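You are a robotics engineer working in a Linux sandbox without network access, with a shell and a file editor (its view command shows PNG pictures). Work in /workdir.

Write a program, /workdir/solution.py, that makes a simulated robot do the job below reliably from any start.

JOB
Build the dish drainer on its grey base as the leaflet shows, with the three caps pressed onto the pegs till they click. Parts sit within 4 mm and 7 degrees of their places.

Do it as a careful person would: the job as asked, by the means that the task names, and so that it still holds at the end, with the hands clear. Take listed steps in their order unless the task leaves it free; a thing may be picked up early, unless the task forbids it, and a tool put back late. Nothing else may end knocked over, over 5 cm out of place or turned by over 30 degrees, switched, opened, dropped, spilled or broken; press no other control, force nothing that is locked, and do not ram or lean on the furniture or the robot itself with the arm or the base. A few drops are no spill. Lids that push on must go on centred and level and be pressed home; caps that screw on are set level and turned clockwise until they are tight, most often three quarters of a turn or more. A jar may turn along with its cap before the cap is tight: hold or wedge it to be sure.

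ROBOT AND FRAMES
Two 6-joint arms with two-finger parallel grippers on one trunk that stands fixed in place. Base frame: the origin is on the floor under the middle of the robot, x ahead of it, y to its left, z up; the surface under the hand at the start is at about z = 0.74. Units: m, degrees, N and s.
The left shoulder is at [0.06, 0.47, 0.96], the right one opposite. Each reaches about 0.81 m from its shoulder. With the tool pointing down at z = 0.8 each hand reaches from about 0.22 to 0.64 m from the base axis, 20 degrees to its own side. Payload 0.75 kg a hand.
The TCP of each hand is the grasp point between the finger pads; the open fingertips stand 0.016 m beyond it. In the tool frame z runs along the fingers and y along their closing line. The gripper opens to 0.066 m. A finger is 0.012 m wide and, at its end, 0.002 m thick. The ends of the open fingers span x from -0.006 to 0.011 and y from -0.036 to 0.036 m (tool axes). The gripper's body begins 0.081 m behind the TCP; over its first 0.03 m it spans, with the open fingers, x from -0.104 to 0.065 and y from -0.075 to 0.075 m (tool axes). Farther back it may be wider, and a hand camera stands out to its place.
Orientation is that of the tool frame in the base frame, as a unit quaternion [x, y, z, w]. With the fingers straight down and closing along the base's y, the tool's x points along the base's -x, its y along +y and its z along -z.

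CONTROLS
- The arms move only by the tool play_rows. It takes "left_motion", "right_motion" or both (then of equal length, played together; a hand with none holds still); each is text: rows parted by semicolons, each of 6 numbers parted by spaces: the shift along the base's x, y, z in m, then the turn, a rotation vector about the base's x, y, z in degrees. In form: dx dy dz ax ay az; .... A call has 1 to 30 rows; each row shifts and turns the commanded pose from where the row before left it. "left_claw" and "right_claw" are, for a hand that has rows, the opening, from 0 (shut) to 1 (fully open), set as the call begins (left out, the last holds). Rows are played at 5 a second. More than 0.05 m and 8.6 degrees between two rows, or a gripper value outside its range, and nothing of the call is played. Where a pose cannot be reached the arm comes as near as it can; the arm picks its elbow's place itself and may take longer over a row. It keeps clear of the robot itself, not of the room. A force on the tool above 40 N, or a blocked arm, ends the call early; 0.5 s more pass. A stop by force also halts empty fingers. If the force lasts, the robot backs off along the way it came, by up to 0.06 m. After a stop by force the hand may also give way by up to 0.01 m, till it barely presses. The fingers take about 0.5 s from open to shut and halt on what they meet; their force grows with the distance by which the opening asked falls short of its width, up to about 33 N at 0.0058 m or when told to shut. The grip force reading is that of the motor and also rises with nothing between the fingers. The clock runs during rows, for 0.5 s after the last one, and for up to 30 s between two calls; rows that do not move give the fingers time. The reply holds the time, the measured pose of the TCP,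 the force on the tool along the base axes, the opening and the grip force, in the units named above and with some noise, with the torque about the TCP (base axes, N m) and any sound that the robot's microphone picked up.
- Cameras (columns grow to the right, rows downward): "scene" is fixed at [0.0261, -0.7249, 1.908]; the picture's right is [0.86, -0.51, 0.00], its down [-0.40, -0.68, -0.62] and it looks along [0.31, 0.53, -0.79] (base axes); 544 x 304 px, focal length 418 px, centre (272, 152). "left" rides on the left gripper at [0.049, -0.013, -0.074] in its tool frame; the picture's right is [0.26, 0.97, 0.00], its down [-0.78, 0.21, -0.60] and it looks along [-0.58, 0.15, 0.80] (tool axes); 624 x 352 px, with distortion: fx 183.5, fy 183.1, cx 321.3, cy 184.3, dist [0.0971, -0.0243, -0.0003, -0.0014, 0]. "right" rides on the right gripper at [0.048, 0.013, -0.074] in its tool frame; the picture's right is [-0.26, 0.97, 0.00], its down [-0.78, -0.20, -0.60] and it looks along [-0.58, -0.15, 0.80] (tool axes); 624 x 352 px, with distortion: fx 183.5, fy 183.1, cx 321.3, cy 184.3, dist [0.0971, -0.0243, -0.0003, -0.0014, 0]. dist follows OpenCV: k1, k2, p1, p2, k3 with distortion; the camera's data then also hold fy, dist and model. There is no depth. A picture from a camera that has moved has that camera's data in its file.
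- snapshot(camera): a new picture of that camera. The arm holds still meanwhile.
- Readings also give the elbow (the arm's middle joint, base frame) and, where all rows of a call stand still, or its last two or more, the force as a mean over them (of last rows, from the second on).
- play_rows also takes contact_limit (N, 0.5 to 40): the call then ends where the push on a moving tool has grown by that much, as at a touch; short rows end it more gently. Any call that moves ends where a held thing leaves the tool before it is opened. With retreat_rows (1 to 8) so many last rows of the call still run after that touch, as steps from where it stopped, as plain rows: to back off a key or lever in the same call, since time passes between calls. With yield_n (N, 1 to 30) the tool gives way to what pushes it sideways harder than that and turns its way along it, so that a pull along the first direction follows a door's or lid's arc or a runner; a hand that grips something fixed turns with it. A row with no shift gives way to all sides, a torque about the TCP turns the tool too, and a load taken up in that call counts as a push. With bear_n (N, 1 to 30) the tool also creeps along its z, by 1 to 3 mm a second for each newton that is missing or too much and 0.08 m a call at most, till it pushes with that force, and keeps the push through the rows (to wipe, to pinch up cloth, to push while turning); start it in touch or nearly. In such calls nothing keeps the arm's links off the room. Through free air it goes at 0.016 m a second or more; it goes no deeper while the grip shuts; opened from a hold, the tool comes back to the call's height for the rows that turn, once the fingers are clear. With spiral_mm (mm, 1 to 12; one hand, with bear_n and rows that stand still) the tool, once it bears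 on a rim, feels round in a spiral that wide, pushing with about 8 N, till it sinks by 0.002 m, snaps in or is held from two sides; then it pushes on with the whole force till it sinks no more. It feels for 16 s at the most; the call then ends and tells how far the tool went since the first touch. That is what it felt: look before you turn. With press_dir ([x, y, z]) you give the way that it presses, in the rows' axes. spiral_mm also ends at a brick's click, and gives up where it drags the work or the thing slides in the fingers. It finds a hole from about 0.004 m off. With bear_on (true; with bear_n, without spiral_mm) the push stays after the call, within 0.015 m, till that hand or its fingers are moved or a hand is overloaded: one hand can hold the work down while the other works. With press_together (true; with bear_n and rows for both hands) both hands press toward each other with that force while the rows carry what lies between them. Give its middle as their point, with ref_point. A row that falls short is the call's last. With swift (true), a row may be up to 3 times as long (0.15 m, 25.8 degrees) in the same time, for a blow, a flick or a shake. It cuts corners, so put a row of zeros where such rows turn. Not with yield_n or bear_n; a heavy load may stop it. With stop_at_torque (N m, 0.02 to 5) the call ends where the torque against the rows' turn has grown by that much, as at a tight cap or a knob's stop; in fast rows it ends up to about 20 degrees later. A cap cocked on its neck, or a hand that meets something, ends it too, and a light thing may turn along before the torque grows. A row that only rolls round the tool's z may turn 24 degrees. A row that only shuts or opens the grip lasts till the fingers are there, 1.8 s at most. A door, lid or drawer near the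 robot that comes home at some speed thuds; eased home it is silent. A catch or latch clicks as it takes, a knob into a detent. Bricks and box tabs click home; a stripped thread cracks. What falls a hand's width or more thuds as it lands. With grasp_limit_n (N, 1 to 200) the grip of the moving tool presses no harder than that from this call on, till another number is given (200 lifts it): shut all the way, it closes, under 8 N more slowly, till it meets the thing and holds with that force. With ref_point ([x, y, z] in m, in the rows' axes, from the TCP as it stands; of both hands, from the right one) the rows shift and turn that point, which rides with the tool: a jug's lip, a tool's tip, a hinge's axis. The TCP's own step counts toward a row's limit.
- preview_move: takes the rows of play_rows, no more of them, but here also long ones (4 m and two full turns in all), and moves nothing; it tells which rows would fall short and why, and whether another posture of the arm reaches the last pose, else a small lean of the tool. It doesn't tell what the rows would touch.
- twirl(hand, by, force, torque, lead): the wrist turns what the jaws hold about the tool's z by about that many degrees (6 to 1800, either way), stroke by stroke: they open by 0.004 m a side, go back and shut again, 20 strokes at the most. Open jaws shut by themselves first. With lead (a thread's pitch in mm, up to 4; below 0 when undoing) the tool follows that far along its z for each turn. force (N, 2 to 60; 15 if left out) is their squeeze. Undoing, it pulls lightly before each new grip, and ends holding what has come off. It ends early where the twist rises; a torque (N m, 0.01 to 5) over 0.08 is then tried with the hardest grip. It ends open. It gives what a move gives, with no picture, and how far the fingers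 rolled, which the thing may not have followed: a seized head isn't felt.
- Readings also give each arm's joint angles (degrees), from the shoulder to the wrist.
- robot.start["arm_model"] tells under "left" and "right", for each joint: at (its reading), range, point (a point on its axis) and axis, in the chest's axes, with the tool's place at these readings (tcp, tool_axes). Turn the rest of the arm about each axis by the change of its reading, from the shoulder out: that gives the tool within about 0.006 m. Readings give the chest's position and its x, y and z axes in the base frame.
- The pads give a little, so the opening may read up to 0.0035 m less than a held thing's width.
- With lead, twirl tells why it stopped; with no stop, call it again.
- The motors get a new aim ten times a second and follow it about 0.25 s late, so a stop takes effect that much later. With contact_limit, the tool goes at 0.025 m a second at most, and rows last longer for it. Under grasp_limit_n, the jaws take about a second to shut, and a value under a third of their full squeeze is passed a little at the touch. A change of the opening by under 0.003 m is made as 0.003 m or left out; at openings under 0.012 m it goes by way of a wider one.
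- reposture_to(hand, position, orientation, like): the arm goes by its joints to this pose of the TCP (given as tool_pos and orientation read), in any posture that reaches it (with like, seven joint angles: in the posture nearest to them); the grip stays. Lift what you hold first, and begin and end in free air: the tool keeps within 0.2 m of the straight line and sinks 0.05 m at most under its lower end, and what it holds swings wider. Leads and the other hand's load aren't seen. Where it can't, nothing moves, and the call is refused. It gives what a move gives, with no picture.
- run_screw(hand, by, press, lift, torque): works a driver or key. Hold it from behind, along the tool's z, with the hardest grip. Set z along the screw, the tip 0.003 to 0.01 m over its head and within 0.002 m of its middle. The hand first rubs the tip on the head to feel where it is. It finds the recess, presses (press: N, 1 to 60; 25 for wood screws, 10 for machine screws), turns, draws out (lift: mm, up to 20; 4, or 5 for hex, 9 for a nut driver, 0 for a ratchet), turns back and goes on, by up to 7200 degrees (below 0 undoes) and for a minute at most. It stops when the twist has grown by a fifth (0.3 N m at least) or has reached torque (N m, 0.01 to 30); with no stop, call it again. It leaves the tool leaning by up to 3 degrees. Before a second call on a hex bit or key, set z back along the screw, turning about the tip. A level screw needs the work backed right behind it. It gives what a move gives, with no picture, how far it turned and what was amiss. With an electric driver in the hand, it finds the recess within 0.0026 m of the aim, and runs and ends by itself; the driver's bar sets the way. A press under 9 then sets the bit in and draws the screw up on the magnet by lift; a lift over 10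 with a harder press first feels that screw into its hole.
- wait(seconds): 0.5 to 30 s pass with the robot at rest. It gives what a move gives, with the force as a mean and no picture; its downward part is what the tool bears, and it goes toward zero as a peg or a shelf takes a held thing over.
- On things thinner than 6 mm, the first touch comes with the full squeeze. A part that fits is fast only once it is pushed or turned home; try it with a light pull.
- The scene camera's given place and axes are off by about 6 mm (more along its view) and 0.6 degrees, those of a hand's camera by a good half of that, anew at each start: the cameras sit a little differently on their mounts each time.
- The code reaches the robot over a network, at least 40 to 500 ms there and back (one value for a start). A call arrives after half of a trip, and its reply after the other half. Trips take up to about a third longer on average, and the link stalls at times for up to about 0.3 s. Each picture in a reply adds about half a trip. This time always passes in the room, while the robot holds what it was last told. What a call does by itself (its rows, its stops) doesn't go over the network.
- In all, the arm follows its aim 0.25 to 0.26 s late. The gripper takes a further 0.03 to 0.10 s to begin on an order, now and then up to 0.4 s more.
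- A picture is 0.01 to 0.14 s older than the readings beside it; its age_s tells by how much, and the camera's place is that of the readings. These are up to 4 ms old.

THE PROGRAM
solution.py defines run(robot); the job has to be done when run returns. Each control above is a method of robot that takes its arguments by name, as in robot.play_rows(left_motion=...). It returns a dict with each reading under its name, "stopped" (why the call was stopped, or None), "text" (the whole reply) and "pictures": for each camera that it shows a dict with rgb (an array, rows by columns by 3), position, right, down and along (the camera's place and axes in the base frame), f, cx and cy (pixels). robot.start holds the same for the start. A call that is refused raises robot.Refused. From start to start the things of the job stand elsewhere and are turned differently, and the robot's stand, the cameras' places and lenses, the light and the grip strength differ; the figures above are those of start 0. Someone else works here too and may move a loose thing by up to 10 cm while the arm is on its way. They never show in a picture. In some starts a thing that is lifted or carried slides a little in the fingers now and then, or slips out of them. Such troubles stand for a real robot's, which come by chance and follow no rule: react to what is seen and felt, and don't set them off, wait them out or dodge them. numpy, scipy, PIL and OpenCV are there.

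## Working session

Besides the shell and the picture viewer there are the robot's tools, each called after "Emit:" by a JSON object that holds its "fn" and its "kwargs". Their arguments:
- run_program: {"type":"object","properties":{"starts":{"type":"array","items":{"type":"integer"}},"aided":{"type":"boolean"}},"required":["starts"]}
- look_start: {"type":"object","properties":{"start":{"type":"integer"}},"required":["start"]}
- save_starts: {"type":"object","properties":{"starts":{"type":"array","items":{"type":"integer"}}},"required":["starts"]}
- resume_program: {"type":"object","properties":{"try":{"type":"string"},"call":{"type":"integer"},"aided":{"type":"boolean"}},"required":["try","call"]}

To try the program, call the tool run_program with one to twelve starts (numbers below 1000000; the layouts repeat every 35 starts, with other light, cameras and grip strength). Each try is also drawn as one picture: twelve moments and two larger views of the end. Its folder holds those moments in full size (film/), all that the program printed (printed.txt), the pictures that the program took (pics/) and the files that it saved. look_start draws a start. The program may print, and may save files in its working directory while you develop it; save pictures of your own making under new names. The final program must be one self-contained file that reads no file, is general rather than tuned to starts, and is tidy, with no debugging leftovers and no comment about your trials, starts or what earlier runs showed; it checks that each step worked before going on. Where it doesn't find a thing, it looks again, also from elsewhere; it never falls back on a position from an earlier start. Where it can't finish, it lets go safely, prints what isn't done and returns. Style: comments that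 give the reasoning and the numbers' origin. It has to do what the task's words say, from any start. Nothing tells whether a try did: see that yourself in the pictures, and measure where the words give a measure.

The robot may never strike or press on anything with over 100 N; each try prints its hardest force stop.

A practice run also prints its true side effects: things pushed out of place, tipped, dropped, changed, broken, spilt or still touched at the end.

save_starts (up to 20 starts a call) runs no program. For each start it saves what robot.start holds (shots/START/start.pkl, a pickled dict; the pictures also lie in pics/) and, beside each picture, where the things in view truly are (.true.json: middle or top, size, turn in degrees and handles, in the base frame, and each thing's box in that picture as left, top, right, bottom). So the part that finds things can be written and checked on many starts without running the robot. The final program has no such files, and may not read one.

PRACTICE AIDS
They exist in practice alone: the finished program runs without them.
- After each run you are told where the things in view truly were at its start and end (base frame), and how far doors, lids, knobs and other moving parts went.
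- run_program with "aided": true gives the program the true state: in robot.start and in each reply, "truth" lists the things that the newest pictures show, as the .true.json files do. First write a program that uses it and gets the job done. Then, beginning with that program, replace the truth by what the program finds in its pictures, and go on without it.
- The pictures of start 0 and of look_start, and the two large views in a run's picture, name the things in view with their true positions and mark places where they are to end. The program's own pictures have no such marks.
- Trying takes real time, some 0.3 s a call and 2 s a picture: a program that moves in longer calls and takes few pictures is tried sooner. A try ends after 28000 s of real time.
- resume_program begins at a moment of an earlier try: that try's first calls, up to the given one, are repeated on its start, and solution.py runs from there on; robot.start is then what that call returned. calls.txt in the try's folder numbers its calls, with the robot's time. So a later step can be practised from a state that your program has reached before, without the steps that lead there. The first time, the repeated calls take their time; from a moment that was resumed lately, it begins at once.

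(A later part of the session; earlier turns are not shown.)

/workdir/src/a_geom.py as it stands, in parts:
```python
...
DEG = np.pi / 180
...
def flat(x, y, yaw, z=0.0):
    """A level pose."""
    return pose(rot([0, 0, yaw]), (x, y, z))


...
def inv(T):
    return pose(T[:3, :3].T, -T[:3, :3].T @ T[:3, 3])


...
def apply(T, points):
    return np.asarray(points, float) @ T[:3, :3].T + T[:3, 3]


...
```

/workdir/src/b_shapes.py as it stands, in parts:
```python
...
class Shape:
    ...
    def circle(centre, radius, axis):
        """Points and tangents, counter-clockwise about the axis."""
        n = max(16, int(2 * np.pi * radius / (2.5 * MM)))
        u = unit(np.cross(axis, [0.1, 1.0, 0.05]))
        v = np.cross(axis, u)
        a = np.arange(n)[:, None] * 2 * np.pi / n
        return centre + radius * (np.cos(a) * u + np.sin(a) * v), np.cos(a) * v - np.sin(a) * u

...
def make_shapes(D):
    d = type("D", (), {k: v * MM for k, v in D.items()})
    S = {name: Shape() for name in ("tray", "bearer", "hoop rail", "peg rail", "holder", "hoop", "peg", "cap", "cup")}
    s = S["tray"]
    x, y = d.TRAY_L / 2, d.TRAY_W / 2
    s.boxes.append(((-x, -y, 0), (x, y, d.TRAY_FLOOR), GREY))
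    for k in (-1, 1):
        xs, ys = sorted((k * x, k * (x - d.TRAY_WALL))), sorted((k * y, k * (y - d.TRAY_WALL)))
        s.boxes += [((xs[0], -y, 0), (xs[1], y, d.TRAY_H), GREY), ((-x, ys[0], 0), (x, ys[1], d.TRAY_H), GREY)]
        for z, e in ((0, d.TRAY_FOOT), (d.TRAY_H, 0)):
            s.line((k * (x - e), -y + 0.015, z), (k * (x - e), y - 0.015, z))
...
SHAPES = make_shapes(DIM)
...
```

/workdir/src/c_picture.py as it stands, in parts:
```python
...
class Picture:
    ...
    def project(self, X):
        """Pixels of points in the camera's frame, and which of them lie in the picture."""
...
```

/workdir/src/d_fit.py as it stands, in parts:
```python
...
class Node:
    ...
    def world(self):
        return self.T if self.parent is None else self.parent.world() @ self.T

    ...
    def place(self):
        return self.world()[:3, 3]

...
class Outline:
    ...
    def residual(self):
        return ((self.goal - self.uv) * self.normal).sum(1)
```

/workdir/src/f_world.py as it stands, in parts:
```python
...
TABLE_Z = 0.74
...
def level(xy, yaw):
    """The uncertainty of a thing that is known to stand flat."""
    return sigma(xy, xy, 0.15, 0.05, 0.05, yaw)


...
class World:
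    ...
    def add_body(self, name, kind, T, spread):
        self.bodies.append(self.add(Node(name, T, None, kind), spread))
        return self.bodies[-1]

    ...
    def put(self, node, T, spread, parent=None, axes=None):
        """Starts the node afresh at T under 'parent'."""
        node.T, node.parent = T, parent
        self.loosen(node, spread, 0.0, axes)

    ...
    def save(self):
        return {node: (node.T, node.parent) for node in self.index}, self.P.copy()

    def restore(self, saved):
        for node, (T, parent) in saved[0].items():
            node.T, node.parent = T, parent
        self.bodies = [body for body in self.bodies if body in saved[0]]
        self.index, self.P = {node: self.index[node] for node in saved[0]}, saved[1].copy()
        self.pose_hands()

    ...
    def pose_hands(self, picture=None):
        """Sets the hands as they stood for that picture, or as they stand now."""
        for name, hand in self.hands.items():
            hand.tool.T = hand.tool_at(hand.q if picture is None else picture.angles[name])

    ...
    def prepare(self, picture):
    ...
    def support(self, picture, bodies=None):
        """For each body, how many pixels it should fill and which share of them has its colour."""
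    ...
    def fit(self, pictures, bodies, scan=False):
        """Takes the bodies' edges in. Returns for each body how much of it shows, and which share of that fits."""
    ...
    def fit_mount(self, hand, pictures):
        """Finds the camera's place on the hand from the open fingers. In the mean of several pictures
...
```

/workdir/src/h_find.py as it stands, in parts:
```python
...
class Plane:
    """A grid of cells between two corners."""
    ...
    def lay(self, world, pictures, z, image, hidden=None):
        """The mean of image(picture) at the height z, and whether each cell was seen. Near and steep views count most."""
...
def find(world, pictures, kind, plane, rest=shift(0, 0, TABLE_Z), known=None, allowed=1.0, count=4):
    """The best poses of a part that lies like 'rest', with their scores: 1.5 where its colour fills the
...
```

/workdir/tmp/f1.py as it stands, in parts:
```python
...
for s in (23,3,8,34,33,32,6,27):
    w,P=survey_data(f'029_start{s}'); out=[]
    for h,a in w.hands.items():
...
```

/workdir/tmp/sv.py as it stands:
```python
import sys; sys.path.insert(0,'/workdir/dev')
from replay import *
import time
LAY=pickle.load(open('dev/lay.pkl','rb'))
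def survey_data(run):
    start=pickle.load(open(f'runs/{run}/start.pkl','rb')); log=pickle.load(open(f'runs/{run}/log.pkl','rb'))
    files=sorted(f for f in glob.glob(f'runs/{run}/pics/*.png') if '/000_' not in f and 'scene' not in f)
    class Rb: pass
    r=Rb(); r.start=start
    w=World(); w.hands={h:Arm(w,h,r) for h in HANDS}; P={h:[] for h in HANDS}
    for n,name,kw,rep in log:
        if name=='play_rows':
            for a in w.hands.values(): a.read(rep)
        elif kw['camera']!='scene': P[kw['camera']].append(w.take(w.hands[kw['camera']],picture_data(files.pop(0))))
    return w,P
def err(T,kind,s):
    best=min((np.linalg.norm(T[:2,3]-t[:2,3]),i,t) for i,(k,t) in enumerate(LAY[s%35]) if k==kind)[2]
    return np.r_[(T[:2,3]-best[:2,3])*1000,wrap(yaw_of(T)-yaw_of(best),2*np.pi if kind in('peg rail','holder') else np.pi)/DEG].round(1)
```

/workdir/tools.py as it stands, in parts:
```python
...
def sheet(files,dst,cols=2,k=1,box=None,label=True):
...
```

```bash
cd /workdir; cat >> src/h_find.py <<'EOF'


def best_views(world, pictures, body, count):
    """The pictures that show most of the body."""
    shown = []
    for picture in pictures:
        world.pose_hands(picture)
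        C = picture.hand.camera.world()
        X = apply(inv(C) @ body.world(), body.shape.P)
        uv, inside = picture.project(X)
        inside[inside] = picture.free[tuple(uv[inside, ::-1].astype(int).T)]
        shown.append(inside.mean() * (C[2, 3] - TABLE_Z) / (X * X).sum(1).mean())
    world.pose_hands()
    return [pictures[i] for i in np.argsort(shown)[::-1][:count] if shown[i] > 0.3 * max(shown)]


def colour_share(world, pictures, body):
    """Which share of what should show of the body has its colour; each picture that shows it has one vote."""
    seen = [world.support(picture)[body] for picture in pictures]
    shares = [share for pixels, share in seen if pixels >= 12]
    return np.mean(shares) if shares else 0.0


def confirm(world, pictures, body, T, spread, parent=None):
    """Tries the body near T. It is taken if its edges and its colour agree with the pictures."""
    saved = world.save()
    world.put(body, T, spread, parent)
    views = best_views(world, pictures, body, 3)
    shown, fitting = world.fit(views, [body], scan=True)[body]
    colour = colour_share(world, views, body)
    log("confirm %s %s: %.0f %.2f colour %.2f" % (body.kind, body.place().round(3), shown, fitting, colour))
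    if shown > 3 and fitting > 0.35 and colour > 0.6 and fitting + colour > 1.25:
        return True
    world.restore(saved)
    return False
EOF
cat > tmp/f2.py <<'EOF'
from sv import *
import sv,replay
replay.log=lambda *a: print('   ',*a) if V else None
V=len(sys.argv)>1
SHAPES['rail']=SHAPES['hoop rail']
def add(w,P,kind,pl,spread,allowed=1.):
    c=find(w,P,kind,pl,allowed=allowed)
    if V: print('   cand',kind,['%.2f'%s for s,_ in c])
    for score,T in c:
        if score<.5: break
        saved=w.save(); b=w.add_body(kind,kind,T,spread)
        if confirm(w,P,b,T,spread): return b
        w.restore(saved)
for s in [int(a) for a in sys.argv[1:]] or (23,3,8,34,33,32,6,27):
    w,P=survey_data(f'029_start{s}'); t=time.time()
    for h,a in w.hands.items():
        w.fit_mount(a,P[h])
        for p in P[h]: w.pose_hands(p); w.prepare(p)
    tray=add(w,[P['left'][1]],'tray',Plane((.1,-.4),(.9,.45)),level(20,6))
    out=[]
    for h,i in (('left',0),('left',2),('left',3),('left',4),('right',1),('right',0),('right',2),('right',3),('right',4)):
        out.append('%d/%.2f'%w.fit([P[h][i]],[tray],scan=True)[tray])
    A=P['left']+P['right']
    print(s,'tray',err(tray.T,'tray',s),*out,'%.1fs'%(time.time()-t))
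    pl=Plane((.1,-.8),(.9,.85))
    bare,seen=pl.lay(w,A,TABLE_Z,lambda p:p.bare)
    rgb=np.stack([pl.lay(w,A,TABLE_Z,lambda p:p.rgb[...,k])[0] for k in (2,1,0)],-1)
    cv2.imwrite('tmp/map%d.png'%s,np.hstack([rgb,np.repeat((bare*seen*255)[...,None],3,2)])[::-1,::-1])
    out=[]
    for kind in ['holder']+['hoop rail']*3+['bearer']*2:
        b=add(w,A,kind,pl,level(6,3))
        out.append(kind[:4]+(str(min((err(b.T@flat(0,0,y),k,s) for y in(0,np.pi) for k in ([kind] if 'rail' not in kind else ['hoop rail','peg rail'])),key=np.linalg.norm)) if b else ' NONE'))
    print('  ',*out,'tray',err(tray.T,'tray',s),'%.1fs'%(time.time()-t))
EOF
export OMP_NUM_THREADS=1; cd tmp; python3 f2.py; cd ..; python3 -c "
from tools import *
sheet(['tmp/map%d.png'%s for s in (23,3,8,34,33,32,6,27)],'tmp/s.png',2,.8)"
```

```text
23 tray [ 3.2 11.   0.7] 40/0.74 39/0.81 25/0.74 16/0.59 23/0.62 22/0.75 19/0.74 31/0.76 19/0.70 1.1s
   hold[ 7.  11.   1.1] hoop[-2.8  9.9  1.1] hoop[ 0.6 10.1  1. ] hoop[2.3 6.5 1.2] bear[-2.4  8.3  1.4] bear[-1.9  8.2  0.8] tray [5.7 8.6 0.5] 8.0s
3 tray [ 5.2  4.6 -0.4] 36/0.89 34/0.51 25/0.86 0/0.00 37/0.80 39/0.64 36/0.58 25/0.60 0/0.00 1.1s
   hold NONE hoop[2.7 6.2 0.5] hoop[2.8 5.8 0.2] hoop[9.2 6.7 0.3] bear[0.4 6.4 0.6] bear[2.1 6.  0.3] tray [ 4.5  4.7 -0.3] 8.1s
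8 tray [-5.3 -2.8  0.3] 45/0.88 32/0.89 26/0.95 26/0.98 30/0.84 30/1.00 9/1.00 26/0.66 18/0.48 1.2s
   hold[-6.7 -3.9 -0.4] hoop[-1.5 -1.7 -0.3] hoop[-4.6 -3.4  0.2] hoop[-2.9 -3.7 -0.2] bear[-1.6 -3.2 -0.1] bear[-0.7 -4.7 -0.4] tray [-4.4 -3.4  0.1] 8.1s
34 tray [-0.7  0.8 -0.6] 38/0.71 22/0.62 25/0.59 14/0.63 35/0.83 29/0.74 11/1.00 31/0.79 12/0.71 1.1s
   hold[-3.6  0.4 -0.7] hoop[-0.2  0.8 -0. ] hoop[ 1.7 -0.3 -0.1] hoop[ 2.2 -0.5 -0.3] bear[ 3.  -0.8 -0.6] bear[ 2.6 -0.9 -0.6] tray [-0.3 -1.7 -0.6] 7.8s
33 tray [-15.4  10.4  -0.4] 27/0.32 30/0.22 34/0.23 19/0.50 25/0.52 19/0.44 20/0.18 32/0.36 20/0.27 1.1s
   hold NONE hoop[-10.2   3.3   2.9] hoop[-12.6   7.6   0.4] hoop NONE bear[-11.8   5.7  -0.5] bear NONE tray [-15.   11.6  -0.4] 8.4s
32 tray [-2.5  0.2  0.3] 30/0.82 41/0.87 25/0.97 5/0.93 27/0.60 36/0.42 21/0.39 25/0.52 2/0.34 1.1s
   hold[-9.7  4.8 -0.7] hoop[-2.   0.5  0. ] hoop[-1.8  1.  -0.2] hoop[-1.   0.1 -0.3] bear[-0.5  0.2 -0.3] bear[-0.7  0.5 -0.4] tray [-1.   0.8  0.2] 7.9s
6 tray [2.7 5.5 0.7] 29/0.85 28/0.88 41/0.99 23/1.00 33/0.87 21/0.91 24/0.97 35/0.73 20/0.89 1.1s
   hold[7.1 6.6 0.4] hoop[-2.9  6.1  0.6] hoop[-1.7  5.6  0.8] hoop[-5.5  6.   1.3] bear[-3.3  5.7  0.7] bear[-2.6  4.6  0.5] tray [3.1 4.9 0.5] 7.6s
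27 tray [ 0.8 -5.3 -0.7] 38/0.84 32/0.84 26/0.93 16/0.80 39/0.88 29/0.85 8/0.93 37/0.74 12/0.59 1.0s
   hold[-1.2 -4.7  0.1] hoop[ 4.9 -4.7 -0.2] hoop[ 4.4 -5.  -0.2] hoop[ 4.2 -4.8 -0.5] bear[ 5.8 -5.5 -0.8] bear[ 6.5 -4.6 -1.2] tray [ 2.1 -5.6 -0.8] 7.3s[ WARN:0@2.456] global loadsave.cpp:1063 imwrite_ Unsupported depth image for selected encoder is fallbacked to CV_8U.
```

View /workdir/tmp/s.png

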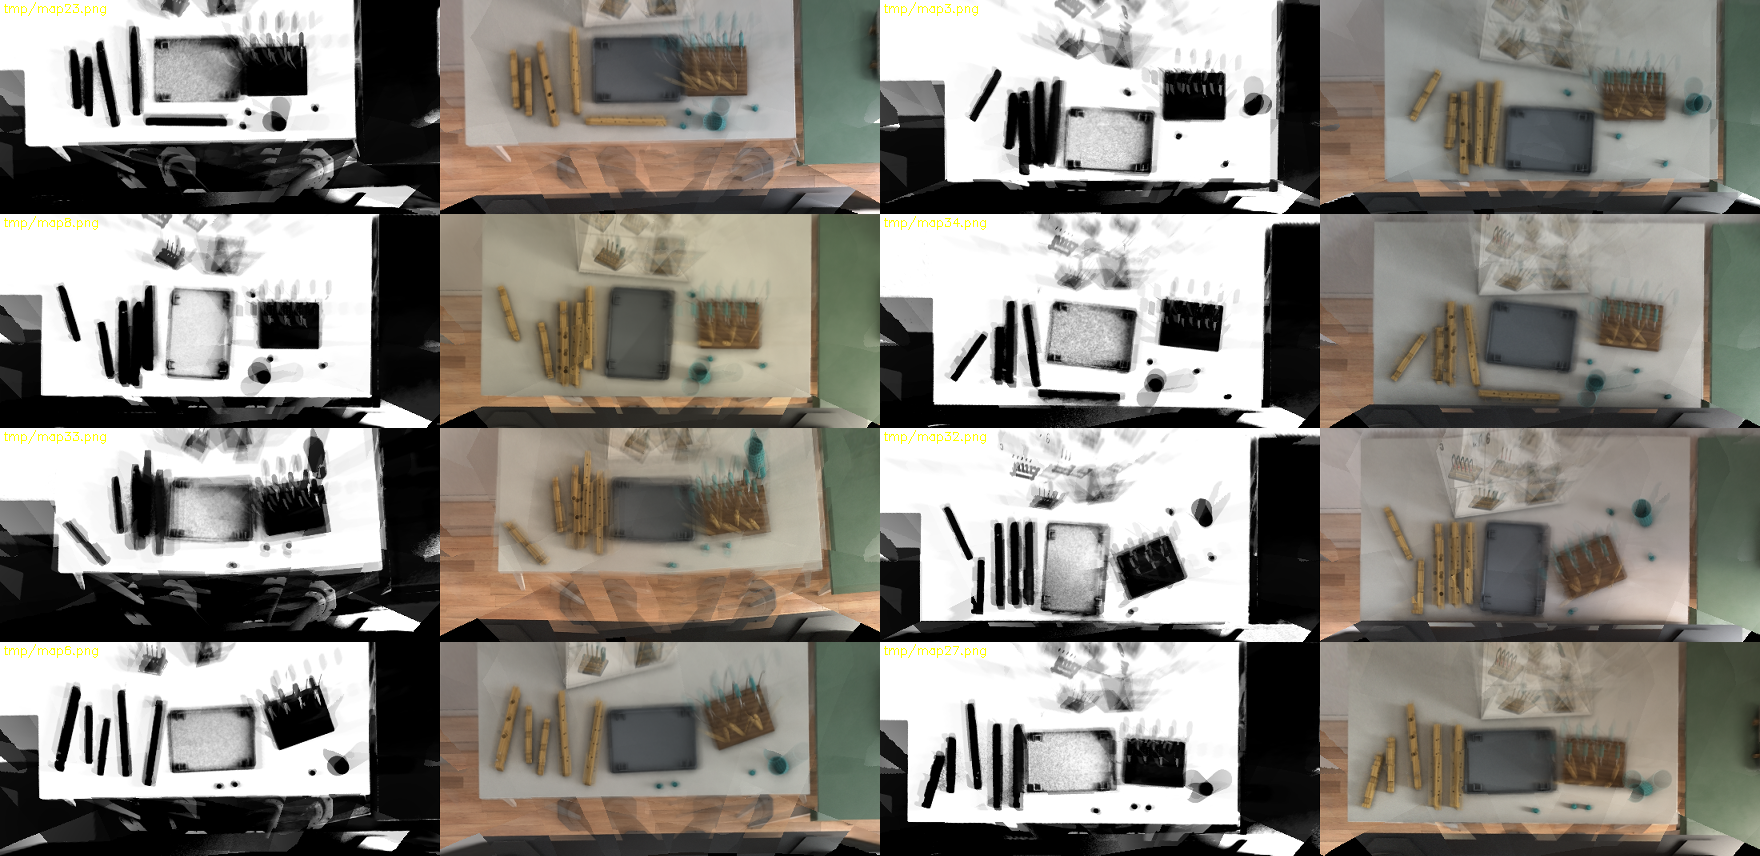

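```bash
cd /workdir; export OMP_NUM_THREADS=1; cd tmp; python3 f2.py 33 3 2>&1 | grep -i "tray\|holder" | cut -c1-150; cat >> sv.py <<'EOF'
def DRAW(o, k=2):
    im = cv2.resize(o.picture.rgb.astype(np.uint8)[..., ::-1], None, fx=k, fy=k, interpolation=cv2.INTER_CUBIC)
    for uv, e, st in zip(o.uv, o.residual(), o.strength):
        cv2.circle(im, tuple(np.rint(((uv + .5) * k - .5) * 16).astype(int)), 12, (255, 0, 255) if st < .15 else (0, 255, 0) if abs(e) < .9 else (0, 0, 255), -1, cv2.LINE_AA, 4)
    return im
EOF
cat > f3.py <<'EOF'
from sv import *
ims=[]
for s,h,i in ((33,'left',1),(33,'right',1),(32,'right',1),(23,'right',1)):
    w,P=survey_data(f'029_start{s}'); w.fit_mount(w.hands[h],P[h]); p=P[h][i]; w.pose_hands(p); w.prepare(p)
    b=w.add_body('tray','tray',[t for k,t in LAY[s] if k=='tray'][0],level(1,.5))
    print(w.fit([p],[b],scan=True)[b], w.hands[h].offsets.T/DEG); o=w.outlines[0]; c=(o.uv.mean(0)*2).astype(int); x0=np.clip(c[0]-350,0,548)
    ims.append(DRAW(o)[:460,x0:x0+700])
cv2.imwrite('tmp/s.png',np.vstack([np.hstack(ims[:2]),np.hstack(ims[2:])]))
EOF
python3 f3.py
```

```text
   cand tray ['1.10', '1.05', '0.89', '0.74']
    confirm tray [0.57 0.04 0.74]: 36 0.79 colour 0.96
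33 tray [-15.4  10.4  -0.4] 27/0.32 30/0.22 34/0.23 19/0.50 25/0.52 19/0.44 20/0.18 32/0.36 20/0.27 1.0s
   cand holder ['0.93', '0.92', '0.90', '0.88']
    confirm holder [ 0.57 -0.26  0.74]: 49 0.22 colour 0.79
    confirm holder [ 0.29 -0.5   0.74]: 49 0.19 colour 0.78
    confirm holder [0.26 0.52 0.74]: 57 0.29 colour 0.96
    confirm holder [0.26 0.2  0.74]: 57 0.14 colour 0.74
   hold NONE hoop[-10.2   3.3   2.9] hoop[-12.6   7.6   0.4] hoop NONE bear[-11.8   5.7  -0.5] bear NONE tray [-15.   11.6  -0.4] 7.8s
   cand tray ['0.84', '0.83', '0.62', '0.60']
    confirm tray [ 0.38 -0.02  0.74]: 34 0.97 colour 1.00
3 tray [ 5.2  4.6 -0.4] 36/0.89 34/0.51 25/0.86 0/0.00 37/0.80 39/0.64 36/0.58 25/0.60 0/0.00 1.0s
   cand holder ['1.19', '0.86', '0.84', '0.83']
    confirm holder [ 0.53 -0.33  0.74]: 53 0.35 colour 0.79
    confirm holder [0.29 0.68 0.74]: 40 0.26 colour 0.93
    confirm holder [0.34 0.68 0.74]: 42 0.25 colour 0.85
    confirm holder [0.48 0.69 0.74]: 38 0.31 colour 0.76
   hold NONE hoop[2.7 6.2 0.5] hoop[2.8 5.8 0.2] hoop[9.2 6.7 0.3] bear[0.4 6.4 0.6] bear[2.1 6.  0.3] tray [ 4.5  4.7 -0.3] 7.4s
(np.float64(35.48035145885951), np.float64(0.7009857971152791)) [ 0.74 -0.27 -0.36  2.55 -1.98 -0.32]
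(np.float64(25.261324864996325), np.float64(0.5743434027646724)) [-1.05 -0.46 -0.13  0.43 -0.12  0.59]
(np.float64(27.344941487560966), np.float64(0.6459360729075287)) [ 0.09  0.06  0.37  1.3   1.41 -0.94]
(np.float64(22.69189313449167), np.float64(0.55546016429404)) [-1.13 -0.35 -0.48  3.39 -1.4   1.23]
```

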